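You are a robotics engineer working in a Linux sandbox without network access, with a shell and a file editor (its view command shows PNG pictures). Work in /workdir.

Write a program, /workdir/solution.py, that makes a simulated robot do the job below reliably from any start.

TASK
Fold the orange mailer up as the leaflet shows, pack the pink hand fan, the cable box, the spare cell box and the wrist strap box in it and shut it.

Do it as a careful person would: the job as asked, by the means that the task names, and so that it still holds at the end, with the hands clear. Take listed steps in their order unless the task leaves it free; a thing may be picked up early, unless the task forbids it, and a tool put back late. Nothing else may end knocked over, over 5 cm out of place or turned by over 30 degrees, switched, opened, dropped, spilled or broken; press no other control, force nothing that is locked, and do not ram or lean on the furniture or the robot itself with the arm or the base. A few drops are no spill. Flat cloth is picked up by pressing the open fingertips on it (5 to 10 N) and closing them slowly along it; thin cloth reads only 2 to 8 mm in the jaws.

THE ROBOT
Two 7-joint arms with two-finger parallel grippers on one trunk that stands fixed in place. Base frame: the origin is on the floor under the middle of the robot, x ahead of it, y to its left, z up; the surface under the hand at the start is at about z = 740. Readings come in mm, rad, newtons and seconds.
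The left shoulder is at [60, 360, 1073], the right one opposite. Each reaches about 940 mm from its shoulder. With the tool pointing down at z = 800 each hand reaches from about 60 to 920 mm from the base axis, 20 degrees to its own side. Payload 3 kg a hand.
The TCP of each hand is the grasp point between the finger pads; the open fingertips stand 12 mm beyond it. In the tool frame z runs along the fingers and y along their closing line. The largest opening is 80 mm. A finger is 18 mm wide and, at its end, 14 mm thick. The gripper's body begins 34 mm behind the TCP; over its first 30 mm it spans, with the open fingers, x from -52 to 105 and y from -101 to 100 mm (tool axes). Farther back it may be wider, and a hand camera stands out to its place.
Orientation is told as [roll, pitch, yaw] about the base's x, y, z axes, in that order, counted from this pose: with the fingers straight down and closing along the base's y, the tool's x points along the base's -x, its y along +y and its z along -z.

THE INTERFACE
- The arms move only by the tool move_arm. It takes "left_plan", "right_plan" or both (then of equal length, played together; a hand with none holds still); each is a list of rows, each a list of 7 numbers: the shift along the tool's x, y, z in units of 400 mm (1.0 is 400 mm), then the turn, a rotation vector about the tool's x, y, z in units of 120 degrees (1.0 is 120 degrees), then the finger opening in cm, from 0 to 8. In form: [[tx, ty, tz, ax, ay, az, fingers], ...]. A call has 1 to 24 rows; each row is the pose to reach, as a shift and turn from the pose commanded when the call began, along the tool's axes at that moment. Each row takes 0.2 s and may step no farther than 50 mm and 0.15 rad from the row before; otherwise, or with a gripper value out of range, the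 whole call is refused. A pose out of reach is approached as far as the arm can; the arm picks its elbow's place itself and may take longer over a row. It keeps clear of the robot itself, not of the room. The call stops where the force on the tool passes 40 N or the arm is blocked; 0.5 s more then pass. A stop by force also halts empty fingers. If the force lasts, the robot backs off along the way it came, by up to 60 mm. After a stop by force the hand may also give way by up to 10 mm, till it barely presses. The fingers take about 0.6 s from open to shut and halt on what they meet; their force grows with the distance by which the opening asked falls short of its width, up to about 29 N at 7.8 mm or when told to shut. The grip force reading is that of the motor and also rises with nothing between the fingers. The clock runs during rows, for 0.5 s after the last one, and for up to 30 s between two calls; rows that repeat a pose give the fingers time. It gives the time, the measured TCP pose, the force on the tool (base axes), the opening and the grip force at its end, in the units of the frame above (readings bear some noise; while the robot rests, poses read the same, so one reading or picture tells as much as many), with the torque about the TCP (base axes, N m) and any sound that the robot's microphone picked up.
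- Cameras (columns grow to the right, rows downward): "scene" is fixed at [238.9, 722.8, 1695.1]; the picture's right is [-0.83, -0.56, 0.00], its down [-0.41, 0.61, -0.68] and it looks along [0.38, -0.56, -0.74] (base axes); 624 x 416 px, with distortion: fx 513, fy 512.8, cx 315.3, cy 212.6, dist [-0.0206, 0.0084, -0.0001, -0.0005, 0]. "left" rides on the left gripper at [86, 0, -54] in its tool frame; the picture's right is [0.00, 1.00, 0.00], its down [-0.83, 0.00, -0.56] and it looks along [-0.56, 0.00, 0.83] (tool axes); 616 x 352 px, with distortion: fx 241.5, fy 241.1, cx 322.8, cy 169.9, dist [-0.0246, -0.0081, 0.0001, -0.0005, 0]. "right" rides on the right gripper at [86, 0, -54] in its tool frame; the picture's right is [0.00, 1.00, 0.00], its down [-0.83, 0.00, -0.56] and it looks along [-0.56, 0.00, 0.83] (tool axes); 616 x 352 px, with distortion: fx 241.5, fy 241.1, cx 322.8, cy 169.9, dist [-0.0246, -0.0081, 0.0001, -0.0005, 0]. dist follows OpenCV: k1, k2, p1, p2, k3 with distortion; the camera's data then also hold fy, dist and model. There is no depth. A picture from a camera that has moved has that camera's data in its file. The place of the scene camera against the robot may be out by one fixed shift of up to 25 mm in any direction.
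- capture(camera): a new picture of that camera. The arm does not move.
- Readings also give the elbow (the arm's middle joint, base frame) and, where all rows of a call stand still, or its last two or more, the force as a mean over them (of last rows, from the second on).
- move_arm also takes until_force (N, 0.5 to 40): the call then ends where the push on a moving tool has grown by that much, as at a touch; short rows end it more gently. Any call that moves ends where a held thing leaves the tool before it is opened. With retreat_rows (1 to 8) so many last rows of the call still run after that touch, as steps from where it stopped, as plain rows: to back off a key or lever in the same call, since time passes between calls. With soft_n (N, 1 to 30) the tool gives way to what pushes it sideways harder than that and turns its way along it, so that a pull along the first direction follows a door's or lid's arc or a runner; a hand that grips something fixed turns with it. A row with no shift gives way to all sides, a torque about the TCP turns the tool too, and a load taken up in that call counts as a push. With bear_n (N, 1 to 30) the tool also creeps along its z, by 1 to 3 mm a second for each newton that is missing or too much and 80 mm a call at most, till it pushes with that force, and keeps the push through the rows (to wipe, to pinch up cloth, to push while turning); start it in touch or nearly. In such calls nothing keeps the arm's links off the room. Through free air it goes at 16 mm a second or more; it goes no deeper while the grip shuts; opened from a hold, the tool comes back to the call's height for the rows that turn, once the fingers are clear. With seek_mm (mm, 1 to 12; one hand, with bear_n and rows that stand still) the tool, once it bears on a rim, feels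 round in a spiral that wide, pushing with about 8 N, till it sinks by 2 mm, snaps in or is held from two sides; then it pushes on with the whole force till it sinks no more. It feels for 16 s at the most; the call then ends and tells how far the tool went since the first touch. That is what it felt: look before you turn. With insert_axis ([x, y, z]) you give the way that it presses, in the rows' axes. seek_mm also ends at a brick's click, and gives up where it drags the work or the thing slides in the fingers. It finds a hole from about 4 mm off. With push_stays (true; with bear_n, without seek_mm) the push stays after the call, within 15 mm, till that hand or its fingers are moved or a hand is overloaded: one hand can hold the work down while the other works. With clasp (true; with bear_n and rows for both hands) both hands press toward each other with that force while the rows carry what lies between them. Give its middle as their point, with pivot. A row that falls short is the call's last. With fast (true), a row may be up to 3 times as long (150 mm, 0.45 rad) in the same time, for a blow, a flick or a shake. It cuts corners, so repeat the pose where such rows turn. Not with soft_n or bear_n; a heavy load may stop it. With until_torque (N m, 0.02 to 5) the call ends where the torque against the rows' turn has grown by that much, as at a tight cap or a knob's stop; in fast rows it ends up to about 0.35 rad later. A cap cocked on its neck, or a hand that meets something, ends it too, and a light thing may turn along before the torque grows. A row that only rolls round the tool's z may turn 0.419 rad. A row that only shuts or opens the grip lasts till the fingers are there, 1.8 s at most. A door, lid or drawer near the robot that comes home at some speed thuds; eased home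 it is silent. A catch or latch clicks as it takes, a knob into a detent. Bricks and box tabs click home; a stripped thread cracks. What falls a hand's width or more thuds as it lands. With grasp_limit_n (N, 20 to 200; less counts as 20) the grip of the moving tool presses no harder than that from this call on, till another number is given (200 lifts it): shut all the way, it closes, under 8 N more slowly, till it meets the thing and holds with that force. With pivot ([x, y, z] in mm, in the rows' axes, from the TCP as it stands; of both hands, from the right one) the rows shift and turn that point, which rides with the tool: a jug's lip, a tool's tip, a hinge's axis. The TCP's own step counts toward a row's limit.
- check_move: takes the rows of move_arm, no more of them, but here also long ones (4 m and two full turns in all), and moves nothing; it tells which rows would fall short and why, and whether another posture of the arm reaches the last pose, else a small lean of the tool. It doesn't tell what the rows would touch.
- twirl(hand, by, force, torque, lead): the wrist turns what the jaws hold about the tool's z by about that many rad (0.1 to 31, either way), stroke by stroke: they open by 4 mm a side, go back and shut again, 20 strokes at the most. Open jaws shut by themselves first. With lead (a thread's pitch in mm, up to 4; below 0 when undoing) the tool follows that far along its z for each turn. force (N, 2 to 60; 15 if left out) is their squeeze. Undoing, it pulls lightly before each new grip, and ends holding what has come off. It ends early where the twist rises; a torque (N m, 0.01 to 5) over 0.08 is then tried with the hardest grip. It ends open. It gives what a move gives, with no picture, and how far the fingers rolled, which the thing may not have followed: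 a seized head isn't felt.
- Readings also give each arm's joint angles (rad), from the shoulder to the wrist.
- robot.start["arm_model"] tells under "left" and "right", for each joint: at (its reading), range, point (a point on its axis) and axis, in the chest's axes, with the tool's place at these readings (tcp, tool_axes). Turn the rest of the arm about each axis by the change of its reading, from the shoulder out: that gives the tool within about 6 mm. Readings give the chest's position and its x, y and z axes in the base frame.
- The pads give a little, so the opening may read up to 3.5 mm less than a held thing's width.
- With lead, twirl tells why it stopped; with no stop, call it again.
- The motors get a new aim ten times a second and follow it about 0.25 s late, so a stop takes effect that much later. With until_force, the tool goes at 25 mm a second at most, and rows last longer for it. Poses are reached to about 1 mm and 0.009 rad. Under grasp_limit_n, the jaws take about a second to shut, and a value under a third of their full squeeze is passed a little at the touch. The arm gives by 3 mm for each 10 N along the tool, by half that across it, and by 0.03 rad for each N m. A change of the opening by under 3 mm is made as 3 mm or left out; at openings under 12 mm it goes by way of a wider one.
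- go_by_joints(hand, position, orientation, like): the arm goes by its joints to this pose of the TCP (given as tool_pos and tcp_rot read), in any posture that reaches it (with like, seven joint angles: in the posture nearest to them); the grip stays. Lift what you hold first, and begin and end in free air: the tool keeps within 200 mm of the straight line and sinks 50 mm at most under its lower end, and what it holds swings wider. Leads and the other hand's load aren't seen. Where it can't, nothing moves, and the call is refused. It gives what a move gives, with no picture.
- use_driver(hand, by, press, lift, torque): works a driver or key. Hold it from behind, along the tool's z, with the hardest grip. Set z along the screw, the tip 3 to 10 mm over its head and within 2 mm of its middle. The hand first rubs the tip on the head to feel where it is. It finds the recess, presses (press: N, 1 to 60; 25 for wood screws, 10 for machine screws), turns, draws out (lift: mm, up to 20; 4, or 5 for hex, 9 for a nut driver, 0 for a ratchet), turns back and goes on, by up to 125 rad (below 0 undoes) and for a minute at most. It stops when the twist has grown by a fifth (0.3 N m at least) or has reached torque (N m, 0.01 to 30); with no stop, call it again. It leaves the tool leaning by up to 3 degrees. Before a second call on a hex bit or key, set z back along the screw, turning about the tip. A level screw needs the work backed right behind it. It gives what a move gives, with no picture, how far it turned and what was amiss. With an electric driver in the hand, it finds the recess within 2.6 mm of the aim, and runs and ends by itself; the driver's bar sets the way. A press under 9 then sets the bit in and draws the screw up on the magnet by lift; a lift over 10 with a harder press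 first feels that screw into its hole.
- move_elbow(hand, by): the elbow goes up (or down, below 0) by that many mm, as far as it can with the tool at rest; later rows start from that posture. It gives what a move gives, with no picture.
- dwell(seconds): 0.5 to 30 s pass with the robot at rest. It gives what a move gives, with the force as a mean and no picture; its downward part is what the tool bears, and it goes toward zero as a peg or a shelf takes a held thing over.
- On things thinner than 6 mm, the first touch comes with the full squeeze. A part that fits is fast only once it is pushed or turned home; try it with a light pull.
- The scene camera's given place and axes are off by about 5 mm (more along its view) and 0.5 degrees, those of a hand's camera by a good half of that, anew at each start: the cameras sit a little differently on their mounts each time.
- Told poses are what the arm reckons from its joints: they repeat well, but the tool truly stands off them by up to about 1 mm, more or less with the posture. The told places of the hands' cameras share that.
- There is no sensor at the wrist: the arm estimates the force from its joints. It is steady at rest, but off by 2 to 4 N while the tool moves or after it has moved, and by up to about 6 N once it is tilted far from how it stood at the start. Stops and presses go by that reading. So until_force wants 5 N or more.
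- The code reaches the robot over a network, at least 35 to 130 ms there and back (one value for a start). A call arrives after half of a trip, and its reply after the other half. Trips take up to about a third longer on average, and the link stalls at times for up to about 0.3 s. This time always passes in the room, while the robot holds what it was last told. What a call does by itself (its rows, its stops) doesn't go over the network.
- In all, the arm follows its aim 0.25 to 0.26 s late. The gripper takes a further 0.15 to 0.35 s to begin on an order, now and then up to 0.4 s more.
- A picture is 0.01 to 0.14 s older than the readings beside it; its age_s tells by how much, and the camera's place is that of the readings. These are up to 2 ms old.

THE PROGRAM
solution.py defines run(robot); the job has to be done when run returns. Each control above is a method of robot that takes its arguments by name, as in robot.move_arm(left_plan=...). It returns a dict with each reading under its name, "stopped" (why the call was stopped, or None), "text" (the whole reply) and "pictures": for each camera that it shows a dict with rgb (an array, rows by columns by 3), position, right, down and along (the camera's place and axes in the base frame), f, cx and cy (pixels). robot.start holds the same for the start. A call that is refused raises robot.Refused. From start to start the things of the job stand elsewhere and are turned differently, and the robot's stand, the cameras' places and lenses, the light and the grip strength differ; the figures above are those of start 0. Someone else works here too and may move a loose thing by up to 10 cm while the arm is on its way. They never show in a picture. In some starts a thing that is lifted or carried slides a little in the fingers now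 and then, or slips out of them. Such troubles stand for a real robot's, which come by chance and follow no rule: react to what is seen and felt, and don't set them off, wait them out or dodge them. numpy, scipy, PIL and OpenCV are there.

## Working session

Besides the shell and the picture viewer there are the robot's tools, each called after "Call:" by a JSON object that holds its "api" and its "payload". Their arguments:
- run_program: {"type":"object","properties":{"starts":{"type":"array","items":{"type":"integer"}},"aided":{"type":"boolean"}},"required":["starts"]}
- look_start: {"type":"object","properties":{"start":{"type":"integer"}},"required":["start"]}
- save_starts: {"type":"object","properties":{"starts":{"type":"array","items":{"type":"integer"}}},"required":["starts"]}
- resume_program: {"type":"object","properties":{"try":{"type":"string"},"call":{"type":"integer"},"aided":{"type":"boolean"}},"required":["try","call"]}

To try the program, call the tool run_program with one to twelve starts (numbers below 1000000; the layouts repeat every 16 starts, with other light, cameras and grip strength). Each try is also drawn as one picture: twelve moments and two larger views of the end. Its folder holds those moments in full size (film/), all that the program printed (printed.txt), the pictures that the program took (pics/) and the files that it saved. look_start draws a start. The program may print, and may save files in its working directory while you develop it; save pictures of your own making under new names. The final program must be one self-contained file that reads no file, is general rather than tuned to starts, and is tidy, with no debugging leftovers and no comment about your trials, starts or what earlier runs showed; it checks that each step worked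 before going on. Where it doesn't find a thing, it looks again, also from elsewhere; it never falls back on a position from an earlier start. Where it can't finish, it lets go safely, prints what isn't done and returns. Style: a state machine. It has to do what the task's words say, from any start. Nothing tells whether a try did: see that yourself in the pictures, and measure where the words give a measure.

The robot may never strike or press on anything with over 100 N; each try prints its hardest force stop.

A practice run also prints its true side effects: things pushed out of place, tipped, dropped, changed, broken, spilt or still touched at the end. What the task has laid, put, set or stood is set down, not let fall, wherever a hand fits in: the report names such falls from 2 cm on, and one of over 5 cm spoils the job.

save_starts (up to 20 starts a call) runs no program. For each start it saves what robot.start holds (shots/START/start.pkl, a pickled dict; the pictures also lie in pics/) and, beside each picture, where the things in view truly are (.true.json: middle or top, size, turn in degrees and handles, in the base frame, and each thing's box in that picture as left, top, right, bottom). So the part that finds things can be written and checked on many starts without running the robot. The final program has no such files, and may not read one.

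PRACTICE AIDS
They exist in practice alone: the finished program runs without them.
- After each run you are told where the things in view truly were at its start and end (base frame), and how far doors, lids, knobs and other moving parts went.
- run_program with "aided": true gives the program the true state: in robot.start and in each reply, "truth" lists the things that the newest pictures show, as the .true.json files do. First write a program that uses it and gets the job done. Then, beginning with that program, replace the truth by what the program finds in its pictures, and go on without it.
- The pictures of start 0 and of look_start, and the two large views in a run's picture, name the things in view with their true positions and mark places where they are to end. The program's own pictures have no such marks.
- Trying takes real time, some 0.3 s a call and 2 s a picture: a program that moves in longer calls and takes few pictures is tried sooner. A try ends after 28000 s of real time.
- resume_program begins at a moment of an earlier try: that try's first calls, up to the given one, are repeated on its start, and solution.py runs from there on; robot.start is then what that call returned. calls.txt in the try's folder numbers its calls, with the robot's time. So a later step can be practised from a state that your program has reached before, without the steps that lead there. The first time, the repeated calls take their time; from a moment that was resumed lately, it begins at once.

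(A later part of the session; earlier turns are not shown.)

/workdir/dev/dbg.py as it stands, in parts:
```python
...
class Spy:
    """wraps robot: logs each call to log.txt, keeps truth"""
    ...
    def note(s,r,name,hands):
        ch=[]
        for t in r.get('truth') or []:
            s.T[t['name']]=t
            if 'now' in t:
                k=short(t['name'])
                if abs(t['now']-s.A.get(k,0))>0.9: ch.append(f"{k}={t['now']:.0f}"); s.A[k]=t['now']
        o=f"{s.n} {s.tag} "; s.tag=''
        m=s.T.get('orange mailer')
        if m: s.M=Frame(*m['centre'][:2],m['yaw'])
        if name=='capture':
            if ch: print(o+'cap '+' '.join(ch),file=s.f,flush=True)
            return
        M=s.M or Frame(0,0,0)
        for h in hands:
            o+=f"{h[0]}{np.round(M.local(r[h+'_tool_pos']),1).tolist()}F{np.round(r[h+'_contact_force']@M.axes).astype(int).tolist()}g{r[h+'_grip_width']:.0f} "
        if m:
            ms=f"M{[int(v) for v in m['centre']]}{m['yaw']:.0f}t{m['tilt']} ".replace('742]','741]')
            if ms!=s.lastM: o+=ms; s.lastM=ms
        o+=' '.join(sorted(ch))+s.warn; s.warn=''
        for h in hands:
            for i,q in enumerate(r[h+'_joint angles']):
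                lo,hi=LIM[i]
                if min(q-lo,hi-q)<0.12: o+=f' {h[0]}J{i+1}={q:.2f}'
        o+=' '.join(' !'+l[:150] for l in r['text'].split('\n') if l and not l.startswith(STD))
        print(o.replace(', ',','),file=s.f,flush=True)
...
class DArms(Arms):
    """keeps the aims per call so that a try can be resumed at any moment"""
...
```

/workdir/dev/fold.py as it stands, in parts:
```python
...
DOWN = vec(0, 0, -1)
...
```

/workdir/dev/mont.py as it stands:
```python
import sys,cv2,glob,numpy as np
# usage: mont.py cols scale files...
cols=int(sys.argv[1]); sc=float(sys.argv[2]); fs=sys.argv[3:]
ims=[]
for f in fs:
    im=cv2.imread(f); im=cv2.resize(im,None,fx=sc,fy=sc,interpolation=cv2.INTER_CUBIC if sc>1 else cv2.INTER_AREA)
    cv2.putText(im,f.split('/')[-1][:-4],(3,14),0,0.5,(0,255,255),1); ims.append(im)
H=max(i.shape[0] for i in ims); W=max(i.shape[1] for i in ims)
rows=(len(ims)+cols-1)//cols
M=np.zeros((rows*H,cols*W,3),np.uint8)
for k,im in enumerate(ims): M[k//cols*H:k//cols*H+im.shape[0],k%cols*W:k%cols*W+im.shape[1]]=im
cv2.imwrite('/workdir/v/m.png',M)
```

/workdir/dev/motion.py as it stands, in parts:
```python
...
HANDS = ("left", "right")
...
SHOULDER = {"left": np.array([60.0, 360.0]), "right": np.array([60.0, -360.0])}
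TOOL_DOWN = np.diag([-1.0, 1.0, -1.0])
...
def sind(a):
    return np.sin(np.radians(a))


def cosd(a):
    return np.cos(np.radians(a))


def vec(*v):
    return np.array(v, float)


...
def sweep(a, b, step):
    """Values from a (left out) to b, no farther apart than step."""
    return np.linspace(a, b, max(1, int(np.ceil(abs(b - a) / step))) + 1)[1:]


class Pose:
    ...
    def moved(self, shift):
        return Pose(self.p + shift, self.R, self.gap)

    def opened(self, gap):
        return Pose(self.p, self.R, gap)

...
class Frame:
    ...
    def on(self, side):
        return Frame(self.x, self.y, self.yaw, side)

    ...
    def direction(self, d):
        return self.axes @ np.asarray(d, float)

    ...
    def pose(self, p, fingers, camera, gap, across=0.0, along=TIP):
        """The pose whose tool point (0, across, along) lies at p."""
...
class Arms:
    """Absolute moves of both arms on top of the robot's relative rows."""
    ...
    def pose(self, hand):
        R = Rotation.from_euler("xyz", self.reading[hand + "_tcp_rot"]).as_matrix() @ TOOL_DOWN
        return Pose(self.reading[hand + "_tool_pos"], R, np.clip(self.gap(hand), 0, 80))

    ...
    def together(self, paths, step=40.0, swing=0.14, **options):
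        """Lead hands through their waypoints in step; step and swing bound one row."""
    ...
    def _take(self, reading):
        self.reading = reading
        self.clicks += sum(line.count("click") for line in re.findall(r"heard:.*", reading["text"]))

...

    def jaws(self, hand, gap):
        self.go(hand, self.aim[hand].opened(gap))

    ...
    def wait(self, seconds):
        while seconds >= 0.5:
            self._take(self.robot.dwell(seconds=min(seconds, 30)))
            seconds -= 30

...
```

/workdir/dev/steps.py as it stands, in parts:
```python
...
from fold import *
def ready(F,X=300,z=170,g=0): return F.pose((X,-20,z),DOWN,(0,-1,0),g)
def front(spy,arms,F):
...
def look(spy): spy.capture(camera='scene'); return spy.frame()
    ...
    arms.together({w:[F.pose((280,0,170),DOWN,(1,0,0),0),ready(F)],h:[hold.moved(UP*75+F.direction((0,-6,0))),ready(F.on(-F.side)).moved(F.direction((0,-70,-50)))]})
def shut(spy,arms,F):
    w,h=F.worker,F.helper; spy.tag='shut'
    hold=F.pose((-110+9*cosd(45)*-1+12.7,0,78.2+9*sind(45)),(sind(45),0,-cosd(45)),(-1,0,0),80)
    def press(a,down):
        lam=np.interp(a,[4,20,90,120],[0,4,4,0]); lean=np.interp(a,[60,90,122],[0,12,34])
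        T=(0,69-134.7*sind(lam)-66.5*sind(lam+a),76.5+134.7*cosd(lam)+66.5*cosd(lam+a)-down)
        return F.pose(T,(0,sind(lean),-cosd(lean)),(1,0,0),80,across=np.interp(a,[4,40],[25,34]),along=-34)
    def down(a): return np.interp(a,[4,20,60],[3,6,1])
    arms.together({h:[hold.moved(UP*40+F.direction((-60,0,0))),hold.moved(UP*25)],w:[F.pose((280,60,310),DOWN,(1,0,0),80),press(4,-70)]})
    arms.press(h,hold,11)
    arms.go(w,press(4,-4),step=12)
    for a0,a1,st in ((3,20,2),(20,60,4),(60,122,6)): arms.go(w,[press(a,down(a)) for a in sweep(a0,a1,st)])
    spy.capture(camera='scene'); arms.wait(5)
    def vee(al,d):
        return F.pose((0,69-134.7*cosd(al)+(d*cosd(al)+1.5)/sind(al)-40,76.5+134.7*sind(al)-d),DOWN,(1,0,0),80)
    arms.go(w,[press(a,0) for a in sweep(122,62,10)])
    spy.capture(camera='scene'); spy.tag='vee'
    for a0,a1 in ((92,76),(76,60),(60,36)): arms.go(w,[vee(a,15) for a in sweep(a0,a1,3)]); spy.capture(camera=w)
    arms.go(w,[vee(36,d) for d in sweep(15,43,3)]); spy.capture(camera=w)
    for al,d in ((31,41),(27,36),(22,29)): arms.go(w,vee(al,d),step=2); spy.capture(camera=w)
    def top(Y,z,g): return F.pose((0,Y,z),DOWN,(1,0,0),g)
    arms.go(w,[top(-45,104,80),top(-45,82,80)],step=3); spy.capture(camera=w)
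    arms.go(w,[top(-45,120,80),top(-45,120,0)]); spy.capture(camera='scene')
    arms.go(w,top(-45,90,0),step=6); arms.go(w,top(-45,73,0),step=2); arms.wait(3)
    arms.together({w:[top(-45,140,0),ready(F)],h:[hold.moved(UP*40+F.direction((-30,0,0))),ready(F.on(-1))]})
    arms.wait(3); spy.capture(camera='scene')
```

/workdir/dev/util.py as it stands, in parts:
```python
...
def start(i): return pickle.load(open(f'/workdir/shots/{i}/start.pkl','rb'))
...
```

View /workdir/v/m.png

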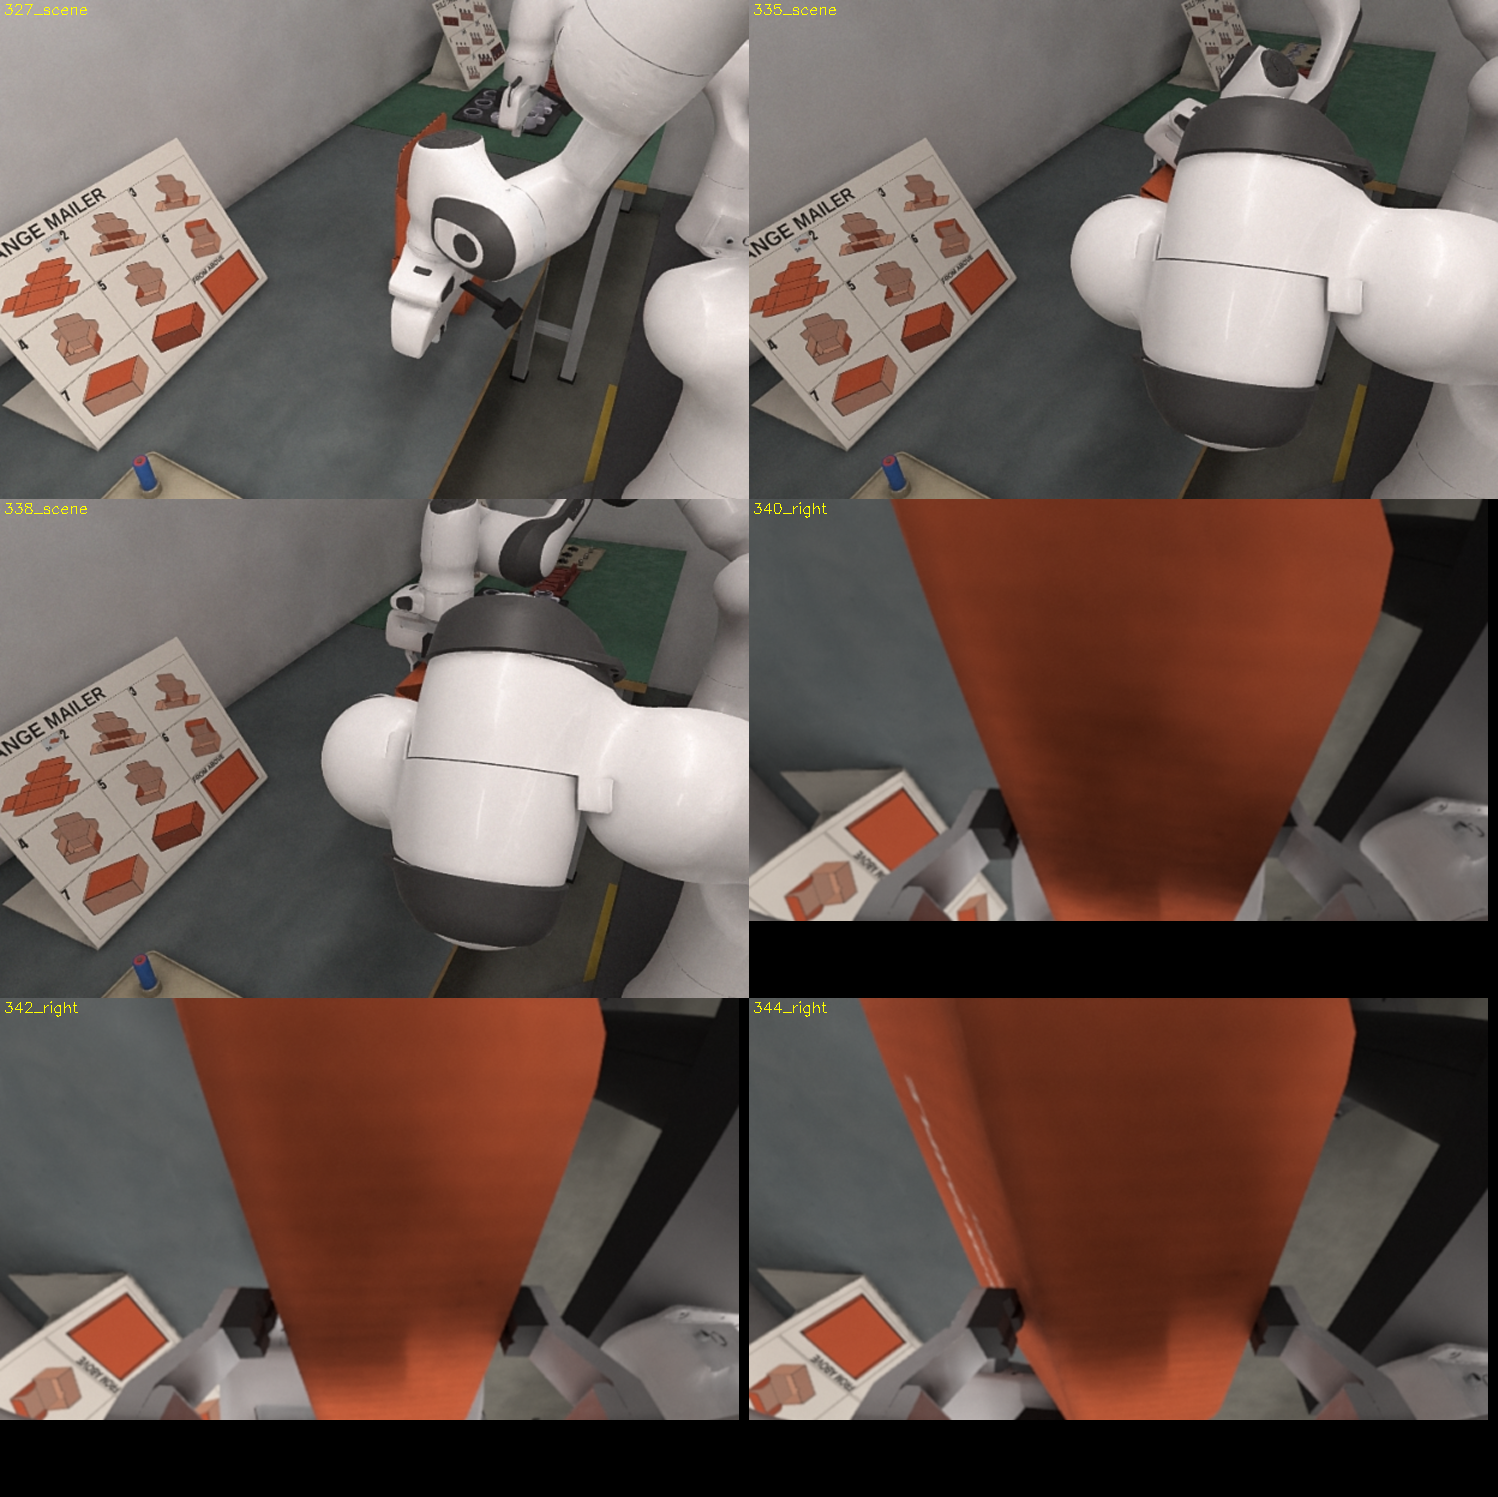

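View /workdir/runs/051_start1/film.png

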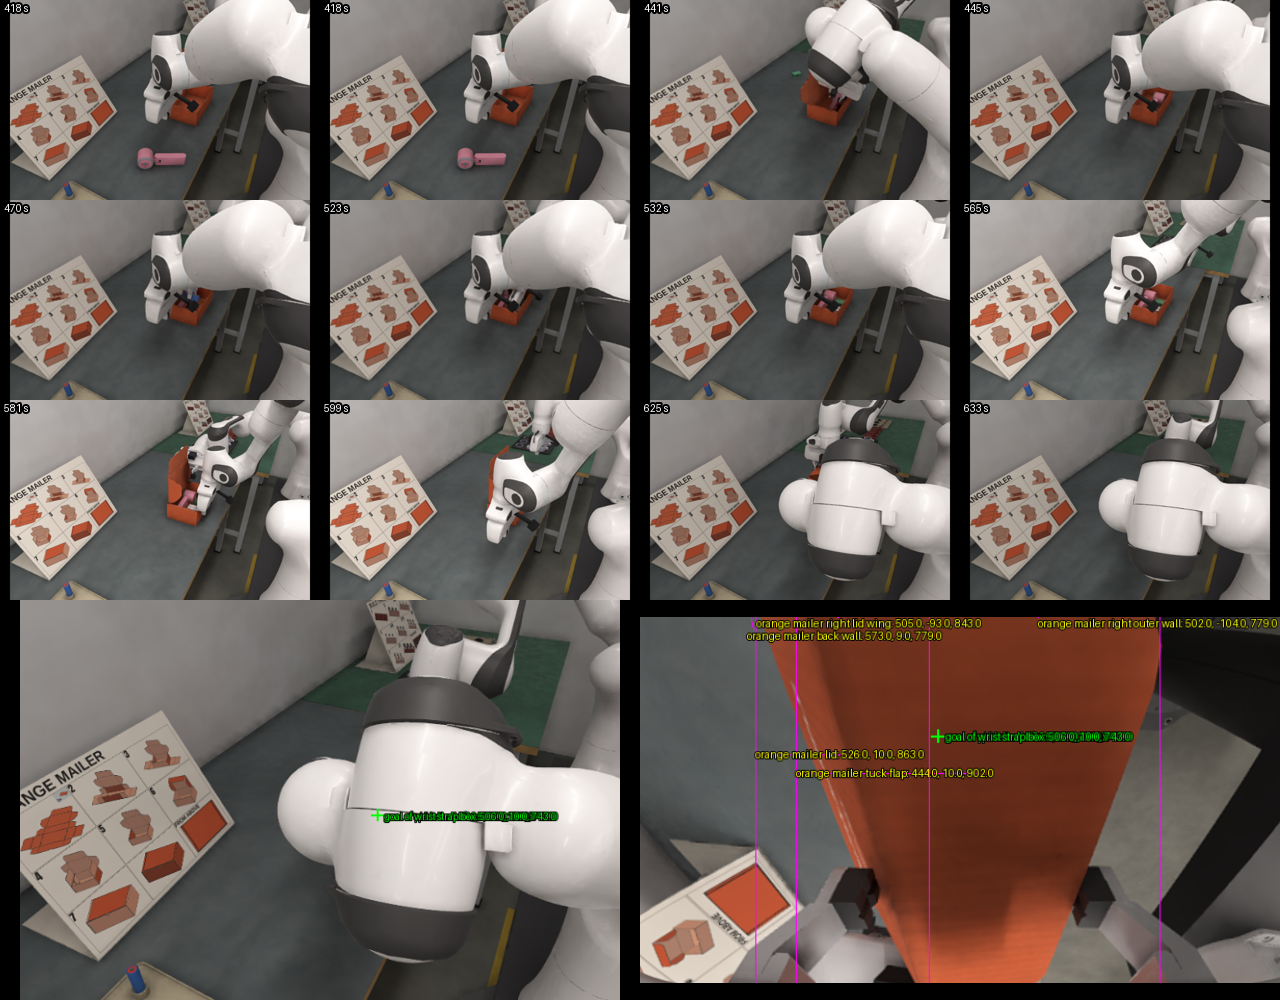

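```bash
cd /workdir
python - <<'E'
s=open('/workdir/dev/steps.py').read()
i=s.index('def shut(')
s=s[:i]+'''def shut(spy,arms,F):
    w,h=F.worker,F.helper; spy.tag='shut'; X=-25
    hold=F.pose((-111+9*cosd(78),-5,78.2+9*sind(78)),(sind(78),0,-cosd(78)),(0,0,1),80)
    def ray(a): return vec(0,-cosd(a),sind(a))
    def ridge(al): return vec(X,69,76.5)+134.7*ray(al)
    def fork(phi,gap,r=27): return F.pose(ridge(90)+r*ray(90-phi),-ray(90-phi),(1,0,0),gap)
    arms.together({h:[F.pose((-280,0,170),DOWN,(1,0,0),80),hold.moved(UP*40+F.direction((-70,0,0))),hold.moved(UP*15+F.direction((-20,0,0)))],w:[F.pose((280,60,310),DOWN,(1,0,0),80),fork(0,80,95)]})
    arms.go(h,hold.moved(UP*12),step=10)
    arms.press(h,hold,10)
    arms.go(w,fork(0,80),step=15); arms.jaws(w,5)
    for a0,a1 in ((0,50),(50,100)): arms.go(w,[fork(a,5) for a in sweep(a0,a1,5)])
    spy.capture(camera=h); arms.wait(8)
    arms.go(w,[fork(a,5) for a in sweep(100,58,7)]); arms.jaws(w,30)
    def push(al):
        lean=np.interp(al,[30,80],[30,8])
        return F.pose(ridge(al)-np.interp(al,[30,80],[21,12])*ray(al)+1.5*ray(al+90),-ray(90+lean),(1,0,0),0,across=14)
    arms.go(w,[fork(58,30,90),fork(20,30,90),push(100).moved(UP*40),push(100)])
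    spy.capture(camera=h); spy.tag='push'
    for a0,a1 in ((100,60),(60,30)): arms.go(w,[push(a) for a in sweep(a0,a1,4)])
    spy.capture(camera=h)
    def vee(al,phi,gap=None):
        A=ridge(al)-35*ray(al)+1.5*ray(al+90); B=ridge(al)+44*ray(al-phi)+1.5*ray(al-phi+90)
        gap=np.linalg.norm(B-A) if gap is None else gap
        return F.pose(A,np.cross((1,0,0),B-A),(1,0,0),gap,across=-gap/2)
    arms.jaws(w,78)
    arms.go(w,[vee(30,0,78),vee(35,40)],step=12); spy.tag='vee'
    for a0,a1 in ((40,80),(80,112)): arms.go(w,[vee(35,a) for a in sweep(a0,a1,5)]); spy.capture(camera=h)
    arms.go(w,[vee(a,112) for a in sweep(35,25,1.5)]); spy.capture(camera=h); spy.capture(camera=w)
    arms.go(w,[vee(24,a) for a in sweep(112,50,8)]); spy.capture(camera=h); spy.capture(camera=w)
    for a0,a1 in ((24,12),(12,1)): arms.go(w,[vee(a,min(50,2*a),70) for a in sweep(a0,a1,1.5)]); spy.capture(camera=h)
    arms.go(w,arms.aim[w].moved(-9*UP),step=1.5); arms.wait(12)
    arms.go(w,arms.aim[w].moved(30*UP),step=5)
    arms.together({w:[arms.aim[w].moved(60*UP),ready(F)],h:[hold.moved(UP*40+F.direction((-50,0,0))),F.pose((-280,0,170),DOWN,(1,0,0),80)]})
    arms.wait(10); spy.capture(camera='scene'); arms.wait(20)
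'''
open('/workdir/dev/steps.py','w').write(s)
E
cat > solution.py <<'E'
import sys
sys.path.insert(0,'/workdir/dev')
from steps import *
def run(robot):
    spy=Spy(robot); arms=DArms(spy,'051_start1',278)
    try:
        print([np.round(robot.start[h+'_joint angles'],2).tolist() for h in HANDS])
        shut(spy,arms,look(spy))
    except StepFailed as e: print(e)
E
```

```text
(no output)
```

Call:
{"api": "resume_program", "payload": {"try": "051_start1", "call": 278, "aided": true}}

```text
start 1: the program ran to its end; ended at 620 s after 9 calls; force stops 0; side effects: sample box flap is still touched; sample box left side is still touched; picture: runs/052_start1/film.png
truly, at the start (base frame, mm): orange mailer middle [543.0, -7.0, 741.0], turned -86.0 degrees; pink hand fan middle [473.0, 368.0, 765.0], turned 31.0 degrees; orange mailer inside top [547.0, -7.0, 743.0], turned -86.0 degrees; cable box middle [439.0, -328.0, 750.0], turned -8.0 degrees; spare cell box middle [602.0, -362.0, 752.0], turned 18.0 degrees; wrist strap box middle [810.0, -205.0, 749.0], turned 50.0 degrees; orange mailer left outer wall middle [534.0, 144.0, 741.0], turned to 0.0 degrees (shut 90.0, open 0.0); orange mailer left back ear middle [639.0, 141.0, 741.0], turned to 0.0 degrees (shut 90.0, open 0.0); orange mailer left wall top middle [531.0, 185.0, 741.0], turned to 0.0 degrees (shut 90.0, open 0.0); orange mailer left inner wall middle [529.0, 225.0, 741.0], turned to 0.0 degrees (shut 90.0, open 0.0); orange mailer left front ear middle [429.0, 128.0, 741.0], turned to -0.0 degrees (shut 90.0, open 0.0); orange mailer left lid wing middle [747.0, 136.0, 741.0], turned to 0.0 degrees (shut 90.0, open 0.0); orange mailer back wall middle [649.0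, 0.0, 741.0], turned to -0.0 degrees (shut 90.0, open 0.0); orange mailer front wall middle [437.0, -13.0, 741.0], turned to 0.0 degrees (shut 90.0, open 0.0); orange mailer lid middle [754.0, 6.0, 741.0], turned to -0.0 degrees (shut 90.0, open 0.0); orange mailer right inner wall middle [557.0, -239.0, 741.0], turned to 0.0 degrees (shut 90.0, open 0.0)
truly, at the end (base frame, mm): orange mailer middle [503.0, 8.0, 741.0], turned -90.0 degrees; pink hand fan middle [531.0, 15.0, 768.0], turned -89.0 degrees; orange mailer inside top [507.0, 8.0, 743.0], turned -90.0 degrees; cable box middle [479.0, 22.0, 753.0], turned 1.0 degrees; spare cell box middle [482.0, 79.0, 755.0], turned 0.0 degrees; wrist strap box middle [474.0, -41.0, 752.0], turned 0.0 degrees; orange mailer left wall top middle [502.0, 118.0, 817.0], turned to 89.0 degrees (shut 90.0, open 0.0); orange mailer tuck flap middle [533.0, 8.0, 952.0], turned to 86.4 degrees (shut 90.0, open 0.0); orange mailer left outer wall middle [502.0, 122.0, 779.0], turned to 89.6 degrees (shut 90.0, open 0.0); orange mailer left inner wall middle [502.0, 115.0, 780.0], turned to 90.5 degrees (shut 90.0, open 0.0); orange mailer left back ear middle [540.0, 118.0, 778.0], turned to 89.6 degrees (shut 90.0, open 0.0); orange mailer left lid wing middle [541.0, 113.0, 884.0], turned to 84.7 degrees (shut 90.0, open 0.0); orange mailer lid middle [569.0, 8.0, 884.0], turned to 2.3 degrees (shut 90.0, open 0.0); orange mailer right lid wing middle [541.0, -96.0, 884.0], turned to 85.9 degrees (shut 90.0, open 0.0); orange mailer front wall middle [433.0, 8.0, 779.0], turned to 89.6 degrees (shut 90.0, open 0.0); orange mailer back wall middle [572.0, 8.0, 779.0], turned to 89.8 degrees (shut 90.0, open 0.0)
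truly, parts that move: orange mailer left outer wall turns from 90 (shut) to 0 (open) degrees: 0 at the start, 0 to 89.7 on the way, 89.6 at the end; orange mailer left back ear turns from 90 (shut) to 0 (open) degrees: 0 at the start, 0 to 89.6 on the way, 89.6 at the end; orange mailer left wall top turns from 90 (shut) to 0 (open) degrees: 0 at the start, 0 to 89.2 on the way, 89 at the end; orange mailer left inner wall turns from 90 (shut) to 0 (open) degrees: 0 at the start, 0 to 90.5 on the way, 90.5 at the end; orange mailer left front ear turns from 90 (shut) to 0 (open) degrees: -0 at the start, -0 to -0 on the way, -0 at the end; orange mailer left lid wing turns from 90 (shut) to 0 (open) degrees: 0 at the start, -2.6 to 146.1 on the way, 84.7 at the end; orange mailer back wall turns from 90 (shut) to 0 (open) degrees: -0 at the start, -0 to 91 on the way, 89.8 at the end; orange mailer front wall turns from 90 (shut) to 0 (open) degrees: 0 at the start, 0 to 91 on the way, 89.6 at the end
[[1.03, -0.23, -1.0, 2.85, -0.44, 0.45, 0.44], [1.2, -0.18, -1.06, 2.62, -0.27, 0.64, 0.36]]
a pose was out of reach
```

```bash
cd /workdir; dev/l
```

```text
runs/052_start1
0  l[-300.5,-90.6,131.7]F[1,1,0]g0 r[300.0,-19.5,182.0]F[-1,1,0]g0 M[503,10,741]-90t0 Lbe=90 Lin=90 Lout=90 Ltop=89 Lw=85 Rbe=90 Rin=92 Rout=90 Rtop=88 Rw=86 !taken
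2 shut l[-142.4,-4.1,104.4]F[1,2,1]g80 r[-25.2,69.9,317.6]F[-2,0,1]g79 B=90 F=90 tuck=4 rJ1=2.86
3  l[-121.5,-4.8,101.9]F[0,1,0]g80 
4  l[-121.4,-4.9,95.7]F[0,1,1]g80 
5  l[-122.3,-5.4,88.6]F[-1,0,26]g80 
6  r[-26.8,68.9,250.3]F[0,1,1]g79 M[503,8,741]-90t0  rJ1=2.86
7  r[-26.8,69.4,250.4]F[1,1,2]g4  rJ1=2.86
8  r[-26.9,38.9,237.4]F[-1,-1,1]g5 lid=2 tuck=41
9  r[-27.2,29.2,211.6]F[-4,-1,1]g5 tuck=86 rJ1=2.86 rJ5=-2.86 !right hand out of reach,approached as far as the arm can: row 10 (row 10: joint 1,5 at its end (1 is at the shoulder); short by 5.0 mm and 0.105 rad
```

```bash
cd /workdir; cat > dev/kin.py <<'E'
import numpy as np,pickle
from scipy.spatial.transform import Rotation
from scipy.optimize import least_squares
S=pickle.load(open('/workdir/shots/1/start.pkl','rb'))
def fk(h,q,all=False):
    m=S['arm_model'][h]; R=np.eye(3); t=np.zeros(3); P=[]
    for j,a in zip(m['joints'],q):
        p=np.array(j['point']); P.append(R@p+t)
        Q=Rotation.from_rotvec(np.array(j['axis'])*(a-j['at'])).as_matrix()
        t=t+R@(p-Q@p); R=R@Q
    c=np.array([0,0,1073.])
    out=R@np.array(m['tcp'])+t+c,R@np.array(m['tool_axes']).T
    return out+(np.array(P)+c,) if all else out
def ik(h,p,R,like,w=(0.01,0.001,1,0.001,0.01,0.001,0.001)):
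    m=S['arm_model'][h]; lo,hi=np.array([j['range'] for j in m['joints']]).T
    def f(q):
        a,B=fk(h,q); return np.r_[(a-p),200*Rotation.from_matrix(B@R.T).as_rotvec(),(q-like)*np.array(w)]
    r=least_squares(f,np.clip(like,lo+.01,hi-.01),bounds=(lo,hi)); return r.x,np.linalg.norm(r.fun[:6])
E
cd dev; python -c "
from kin import *
from motion import *
print(S['arm_model']['right'])
for z in (760,920,1060):
  for r in (350,430,500,560,620):
    q,e=ik('right',vec(60+r,-360,z),TOOL_DOWN,vec(0,0,0,2,0,1,0)); print(z,r,q.round(2),round(e,1))
"; head -5 ../runs/051_start1/calls.txt
```

```text
{'at': [-0.02077, -0.18466, 0.00471, 2.33909, 0.00105, 0.98698, -0.01676], 'range': [[-2.86234, 2.86234], [-1.72788, 1.72788], [-2.86234, 2.86234], [0.10472, 3.03687], [-2.86234, 2.86234], [-0.57596, 3.12414], [-3.64774, 2.07694]], 'point': [[60.0, -360.0, 0.0], [60.0, -360.0, 0.0], [2.0, -358.8, 310.6], [83.1, -360.1, 325.8], [448.9, -366.2, 183.0], [448.9, -366.2, 183.0], [536.9, -367.6, 76.0]], 'axis': [[0.0, 0.0, 1.0], [0.0208, 0.9998, 0.0], [-0.1836, 0.0038, 0.983], [0.0162, 0.9999, -0.0009], [0.8343, -0.014, -0.5511], [0.0168, 0.9999, 0.0], [0.0001, 0.0, -1.0]], 'slides': [False, False, False, False, False, False, False], 'tcp': [536.9, -367.6, -24.0], 'tool_axes': [[-1.0, -0.0001, -0.0001], [-0.0001, 1.0, 0.0], [0.0001, 0.0, -1.0]]}
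1 0.1 s capture
2 3.3 s move_arm
3 4.6 s move_arm
4 7.3 s move_arm
5 8.3 s move_armTraceback (most recent call last):
  File "<string>", line 7, in <module>
    q,e=ik('right',vec(60+r,-360,z),TOOL_DOWN,vec(0,0,0,2,0,1,0)); print(z,r,q.round(2),round(e,1))
        ~~^^^^^^^^^^^^^^^^^^^^^^^^^^^^^^^^^^^^^^^^^^^^^^^^^^^^^^^
  File "/workdir/dev/kin.py", line 15, in ik
    m=S['arm_model'][h]; lo,hi=np.array([j['range'] for j in m['joints']]).T
                                                             ~^^^^^^^^^^
KeyError: 'joints'
```

```bash
cd /workdir/dev; python - <<'E'
s=open('kin.py').read()
s=s.replace("""for j,a in zip(m['joints'],q):
        p=np.array(j['point']); P.append(R@p+t)
        Q=Rotation.from_rotvec(np.array(j['axis'])*(a-j['at'])).as_matrix()""","""for p,ax,at,a in zip(np.array(m['point']),np.array(m['axis']),m['at'],q):
        P.append(R@p+t)
        Q=Rotation.from_rotvec(ax*(a-at)).as_matrix()""").replace("np.array([j['range'] for j in m['joints']]).T","np.array(m['range']).T")
open('kin.py','w').write(s)
E
python -c "
from kin import *
from motion import *
print(S['arm_model']['left'])
for z in (760,920,1060):
  for r in (350,430,500,560,620):
    q,e=ik('right',vec(60+r,-360,z),TOOL_DOWN,vec(0,0,0,2,0,1,0)); print(z,r,q.round(2),round(e,1))
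print(fk('right',[1.2, -0.18, -1.06, 2.62, -0.27, 0.64, 0.36],True))
"
```

```text
{'at': [0.30002, 0.15446, 0.07714, 2.13087, -0.01623, 0.85678, 0.38711], 'range': [[-2.86234, 2.86234], [-1.72788, 1.72788], [-2.86234, 2.86234], [0.10472, 3.03687], [-2.86234, 2.86234], [-0.57596, 3.12414], [-3.64774, 2.07694]], 'point': [[60.0, 360.0, 0.0], [60.0, 360.0, 0.0], [106.4, 345.6, 312.2], [182.2, 315.5, 299.6], [501.5, 187.0, 110.4], [501.5, 187.0, 110.4], [583.0, 153.8, 3.4]], 'axis': [[0.0, 0.0, -1.0], [0.2955, 0.9553, 0.0], [-0.147, 0.0455, -0.9881], [0.3674, 0.93, -0.0119], [-0.7, 0.2848, 0.6549], [0.3773, 0.9261, 0.0005], [-0.0001, -0.0004, 1.0]], 'slides': [False, False, False, False, False, False, False], 'tcp': [583.0, 153.9, -96.6], 'tool_axes': [[-1.0, -0.0003, -0.0001], [-0.0003, 1.0, 0.0004], [0.0001, 0.0004, -1.0]]}
760 350 [ 0.    0.3   0.    2.82  0.    0.02 -0.  ] 0.0
760 430 [ 0.    0.4   0.    2.58  0.    0.16 -0.  ] 0.0
760 500 [ 0.    0.5   0.    2.35  0.    0.29 -0.  ] 0.0
760 560 [0.   0.6  0.   2.14 0.   0.4  0.  ] 0.0
760 620 [0.   0.71 0.   1.91 0.   0.52 0.  ] 0.0
920 350 [ 0.   -0.32  0.    2.87  0.    0.59  0.  ] 0.0
920 430 [ 0.   -0.09  0.    2.62  0.    0.61  0.  ] 0.0
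920 500 [0.   0.09 0.   2.39 0.   0.66 0.  ] 0.0
920 560 [0.   0.24 0.   2.18 0.   0.72 0.  ] 0.0
920 620 [0.   0.39 0.   1.94 0.   0.81 0.  ] 0.0
1060 350 [ 0.   -0.61  0.    2.68 -0.    1.07  0.  ] 0.0
1060 430 [ 0.   -0.34  0.    2.46  0.    1.02  0.  ] 0.0
1060 500 [ 0.   -0.13  0.    2.25  0.    1.02  0.  ] 0.0
1060 560 [0.   0.05 0.   2.04 0.   1.05 0.  ] 0.0
1060 620 [0.   0.23 0.   1.8  0.   1.11 0.  ] 0.0
(array([ 479.1139509 , -287.80582367,  918.8985993 ]), array([[-0.99990679, -0.00741794, -0.01146335],
       [-0.00736214,  0.99996089, -0.00490154],
       [ 0.01149926, -0.00481668, -0.99992229]]), array([[  60.        , -360.        , 1073.        ],
       [  60.        , -360.        , 1073.        ],
       [  39.50800852, -412.72196914, 1383.86696874],
       [ 120.98441078, -401.82635364, 1391.13480455],
       [ 399.39901024, -318.45811755, 1126.98761449],
       [ 399.39901024, -318.45811755, 1126.98761449],
       [ 480.27028488, -287.31559717, 1018.89071184]]))
```

```bash
cd /workdir
python - <<'E'
s=open('/workdir/dev/motion.py').read()
s=s.replace('''    def jaws(self''','''    def unwind(self, hand, pose):
        """Go to a pose in free air with the arm in its plain, elbow-up posture."""
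        rot = Rotation.from_matrix(pose.R @ TOOL_DOWN).as_euler("xyz")
        mirror = 1 if hand == "right" else -1
        bearing = mirror * np.arctan2(*(pose.p[:2] - SHOULDER[hand])[::-1])
        like = [bearing, 0.3, 0.0, 2.3, 0.0, 0.6, bearing - mirror * rot[2]]
        self._take(self.robot.go_by_joints(hand=hand, position=pose.p.tolist(), orientation=rot.tolist(), like=like))
        self.aim[hand] = pose.opened(self.aim[hand].gap)

    def jaws(self''')
open('/workdir/dev/motion.py','w').write(s)
s=open('/workdir/dev/steps.py').read()
s=s.replace("def ready(F,X=300,z=170,g=0): return F.pose((X,-20,z)","def ready(F,X=300,z=150,g=0): return F.pose((X,40,z)")
open('/workdir/dev/steps.py','w').write(s)
E
cat > solution.py <<'E'
import sys
sys.path.insert(0,'/workdir/dev')
from steps import *
def run(robot):
    spy=Spy(robot); arms=DArms(spy,'051_start1',278)
    try:
        F=look(spy)
        arms.unwind('right',ready(F)); arms.unwind('left',ready(F.on(-1)))
        print([np.round(arms.reading[h+'_joint angles'],2).tolist() for h in HANDS])
        shut(spy,arms,F)
    except StepFailed as e: print(e)
    print([np.round(arms.reading[h+'_joint angles'],2).tolist() for h in HANDS])
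E
sed -i 's/if min(q-lo,hi-q)<0.12: o+=/if min(q-lo,hi-q)<0.12 or (i==1 and q<0): o+=/' dev/dbg.py
```

```text
(no output)
```

Call:
{"api": "resume_program", "payload": {"try": "051_start1", "call": 278, "aided": true}}

```text
start 1: the program ran to its end; ended at 715 s after 43 calls; force stops 0; side effects: none; picture: runs/053_start1/film.png
truly, at the start (base frame, mm): orange mailer middle [543.0, -7.0, 741.0], turned -86.0 degrees; pink hand fan middle [473.0, 368.0, 765.0], turned 31.0 degrees; orange mailer inside top [547.0, -7.0, 743.0], turned -86.0 degrees; cable box middle [439.0, -328.0, 750.0], turned -8.0 degrees; spare cell box middle [602.0, -362.0, 752.0], turned 18.0 degrees; wrist strap box middle [810.0, -205.0, 749.0], turned 50.0 degrees; orange mailer left outer wall middle [534.0, 144.0, 741.0], turned to 0.0 degrees (shut 90.0, open 0.0); orange mailer left back ear middle [639.0, 141.0, 741.0], turned to 0.0 degrees (shut 90.0, open 0.0); orange mailer left wall top middle [531.0, 185.0, 741.0], turned to 0.0 degrees (shut 90.0, open 0.0); orange mailer left inner wall middle [529.0, 225.0, 741.0], turned to 0.0 degrees (shut 90.0, open 0.0); orange mailer left front ear middle [429.0, 128.0, 741.0], turned to -0.0 degrees (shut 90.0, open 0.0); orange mailer left lid wing middle [747.0, 136.0, 741.0], turned to 0.0 degrees (shut 90.0, open 0.0); orange mailer back wall middle [649.0, 0.0, 741.0], turned to -0.0 degrees (shut 90.0, open 0.0); orange mailer front wall middle [437.0, -13.0, 741.0], turned to 0.0 degrees (shut 90.0, open 0.0); orange mailer lid middle [754.0, 6.0, 741.0], turned to -0.0 degrees (shut 90.0, open 0.0); orange mailer right inner wall middle [557.0, -239.0, 741.0], turned to 0.0 degrees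 (shut 90.0, open 0.0)
truly, at the end (base frame, mm): orange mailer left wall top middle [502.0, 119.0, 817.0], turned to 89.0 degrees (shut 90.0, open 0.0); orange mailer right wall top middle [503.0, -101.0, 817.0], turned to 87.4 degrees (shut 90.0, open 0.0); orange mailer left outer wall middle [502.0, 122.0, 779.0], turned to 89.6 degrees (shut 90.0, open 0.0); orange mailer left lid wing middle [503.0, 111.0, 786.0], turned to 89.2 degrees (shut 90.0, open 0.0); orange mailer right outer wall middle [503.0, -105.0, 779.0], turned to 89.6 degrees (shut 90.0, open 0.0); orange mailer right inner wall middle [503.0, -98.0, 780.0], turned to 92.1 degrees (shut 90.0, open 0.0); orange mailer right lid wing middle [503.0, -94.0, 786.0], turned to 89.2 degrees (shut 90.0, open 0.0); orange mailer lid middle [503.0, 9.0, 814.0], turned to 91.0 degrees (shut 90.0, open 0.0); orange mailer back wall middle [571.0, 9.0, 779.0], turned to 91.0 degrees (shut 90.0, open 0.0); orange mailer tuck flap middle [436.0, 9.0, 778.0], turned to 88.7 degrees (shut 90.0, open 0.0); orange mailer front wall middle [433.0, 9.0, 779.0], turned to 89.3 degrees (shut 90.0, open 0.0); blue cell middle [663.0, 626.0, 776.0], turned -93.0 degrees; mailer leaflet middle [883.0, 412.0, 873.0], turned -86.0 degrees
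truly, parts that move: orange mailer left outer wall turns from 90 (shut) to 0 (open) degrees: 0 at the start, 0 to 89.9 on the way, 89.6 at the end; orange mailer left back ear turns from 90 (shut) to 0 (open) degrees: 0 at the start, 0 to 89.6 on the way, 89.6 at the end; orange mailer left wall top turns from 90 (shut) to 0 (open) degrees: 0 at the start, 0 to 89 on the way, 89 at the end; orange mailer left inner wall turns from 90 (shut) to 0 (open) degrees: 0 at the start, 0 to 90.5 on the way, 90.5 at the end; orange mailer left front ear turns from 90 (shut) to 0 (open) degrees: -0 at the start, -0 to 89.6 on the way, 89.6 at the end; orange mailer left lid wing turns from 90 (shut) to 0 (open) degrees: 0 at the start, 0 to 89.2 on the way, 89.2 at the end; orange mailer back wall turns from 90 (shut) to 0 (open) degrees: -0 at the start, -0 to 91 on the way, 91 at the end; orange mailer front wall turns from 90 (shut) to 0 (open) degrees: 0 at the start, 0 to 89.6 on the way, 89.3 at the end
[[0.27, 0.1, -0.16, 2.44, 0.03, 0.6, 0.08], [0.28, 0.1, -0.13, 2.44, 0.03, 0.61, 0.13]]
[[0.28, -0.04, -0.13, 2.56, -0.01, 0.62, 1.74], [0.47, 0.11, -0.32, 2.44, 0.07, 0.6, 0.09]]
```

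```bash
cd /workdir; dev/l
```

```text
runs/053_start1
0  l[-300.5,-90.6,131.7]F[1,1,0]g0 r[300.0,-19.5,182.0]F[-1,1,0]g0 M[503,10,741]-90t0 Lbe=90 Lfe=90 Lin=90 Lout=90 Ltop=89 Lw=85 Rin=92 Rout=90 Rtop=88 Rw=86 lJ2=-0.23 rJ2=-0.18 !taken
2  r[299.9,40.3,161.9]F[-1,0,1]g0 
3  l[-300.0,40.6,162.1]F[0,-1,0]g0 
4 shut l[-141.1,-4.6,104.6]F[0,0,0]g80 r[-24.6,68.9,318.2]F[0,-1,-1]g79 B=90 F=90 tuck=4
5  l[-121.5,-4.6,101.3]F[0,0,1]g80 
6  l[-121.1,-4.6,95.5]F[1,1,1]g80 
7  l[-123.8,-6.3,87.0]F[1,0,24]g80 M[503,9,741]-90t0 
8  r[-26.4,68.9,250.8]F[-1,0,1]g79 
9  r[-25.6,69.3,250.3]F[-1,-1,0]g4 
10  r[-26.6,38.6,237.9]F[-3,-1,1]g5 lid=2 tuck=42
11  r[-26.1,30.2,206.0]F[-1,-3,1]g5 tuck=96
13  l[-123.7,-6.3,87.0]F[0,1,23]g80 r[-26.1,30.2,205.8]F[-2,-2,1]g5 
14  r[-26.0,35.9,232.5]F[-3,-1,-3]g5 tuck=50
15  r[-26.0,35.6,232.7]F[-2,-2,-2]g30 tuck=47
16  r[-25.6,107.9,208.0]F[0,0,2]g0 
18 push r[-26.4,27.0,189.3]F[0,2,3]g0 B=91 Lw=87 lid=28
19  r[-25.9,-10.4,139.0]F[-1,1,4]g0 Lw=89 Rw=89 lid=58
21  r[-26.1,-9.9,139.3]F[0,2,4]g78 lid=57 tuck=46
22  r[-26.4,-46.1,156.4]F[0,2,2]g75 lid=53
23 vee r[-26.1,-45.3,142.4]F[1,-1,3]g63 lid=54 tuck=80
25  r[-26.0,-39.7,134.6]F[-2,-4,1]g46 B=90 lid=56 tuck=110
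27  r[-26.1,-47.6,115.3]F[-2,-3,1]g46 lid=65 tuck=112
30  r[-25.8,-58.7,127.9]F[0,0,-2]g74 lid=66 tuck=104
33  r[-26.0,-63.3,111.3]F[0,2,3]g70 B=91 lid=76 tuck=100
35  r[-25.7,-65.2,93.4]F[-1,1,2]g70 lid=87 tuck=92
37  r[-25.7,-65.6,86.5]F[1,-1,8]g70 lid=91 tuck=89
38  l[-123.9,-6.3,87.0]F[0,1,23]g80 r[-25.7,-65.6,86.4]F[1,-1,8]g70 
39  r[-26.2,-65.3,113.5]F[0,-1,-1]g70 
40  l[-281.5,0.9,182.0]F[0,0,-1]g80 r[299.2,40.2,162.2]F[-2,1,0]g0  lJ2=-0.04
41  l[-281.6,0.7,182.2]F[0,-1,-1]g80 r[298.9,40.2,162.1]F[-2,0,0]g0  lJ2=-0.04
43  l[-281.6,0.7,182.2]F[0,-1,-1]g80 r[298.9,40.2,162.1]F[-2,0,0]g0  lJ2=-0.04
```

```bash
cd /workdir
ls runs/053_start1/pics/*.png | xargs -n1 basename | tr '\n' ' '; python dev/mont.py 3 0.8 runs/053_start1/pics/*_left.png $(ls runs/053_start1/pics/*_scene.png | tail -1)
```

```text
331_scene.png 332_scene.png 343_left.png 349_left.png 352_left.png 356_left.png 358_left.png 360_left.png 361_right.png 363_left.png 364_right.png 366_left.png 368_left.png 375_scene.png 
```

View /workdir/v/m.png

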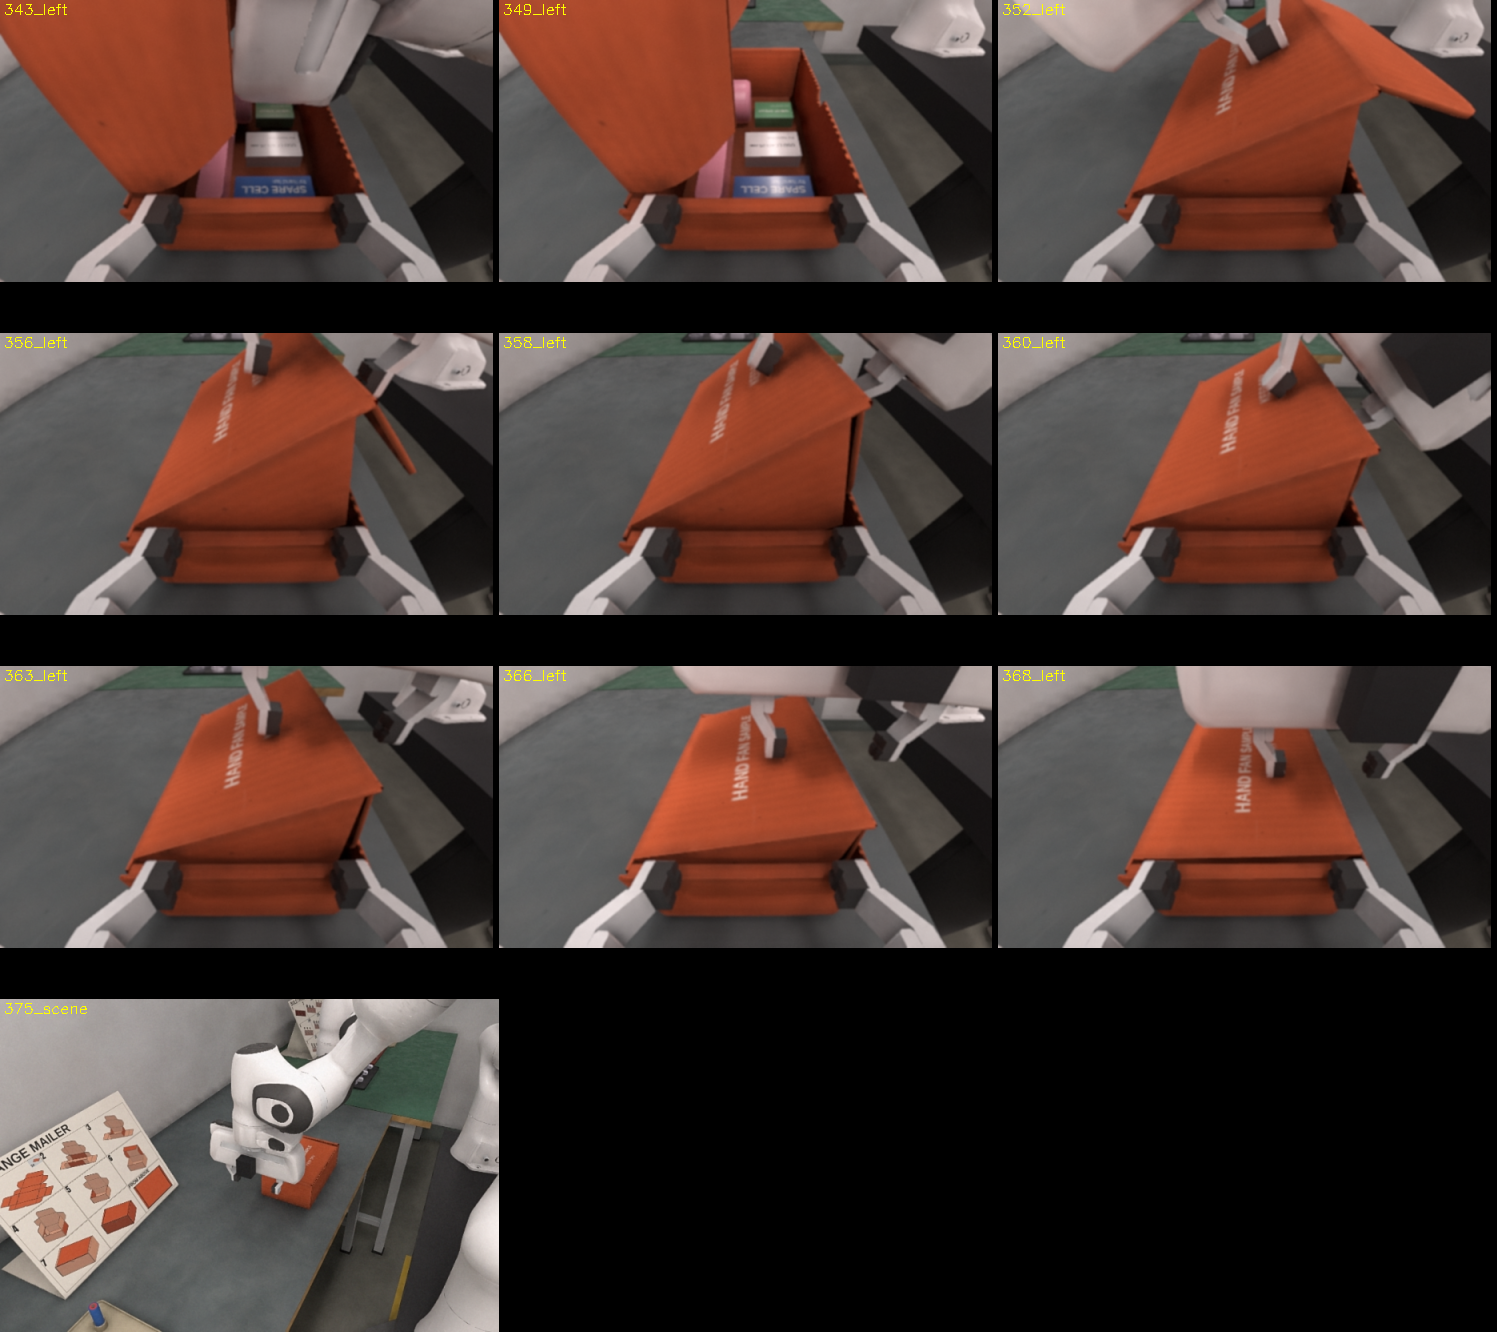

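```bash
cd /workdir; cat dev/lay.py; grep -h -o "side effects[^;]*" runs/*/printed.txt | head; cat runs/053_start1/printed.txt | head; cd dev; python lay.py; ls -t ../v | head -3
```

```text
from util import *
ims=[]
for i in range(16):
    s=start(i); p=s['pictures']['scene']
    im=ortho(p,(0,0,740),(0,-1,0),(1,0,0),(-750,750),(0,1200),res=4)
    for x in range(0,1201,200): cv2.line(im,(0,(1200-x)//4),(6,(1200-x)//4),(0,255,255),1)
    cv2.circle(im,(750//4,(1200-500)//4),3,(0,255,0),-1)
    m=truth(i)['orange mailer']
    cv2.putText(im,f"{i} {m['centre'][:2]} {m['yaw']}",(10,15),0,0.45,(0,255,255),1)
    ims.append(im)
cv2.imwrite('/workdir/v/a.png',np.vstack([np.hstack(ims[k*4:k*4+4]) for k in range(4)]))
[[0.27, 0.1, -0.16, 2.44, 0.03, 0.6, 0.08], [0.28, 0.1, -0.13, 2.44, 0.03, 0.61, 0.13]]
[[0.28, -0.04, -0.13, 2.56, -0.01, 0.62, 1.74], [0.47, 0.11, -0.32, 2.44, 0.07, 0.6, 0.09]]
a.png
m.png
o.png
```

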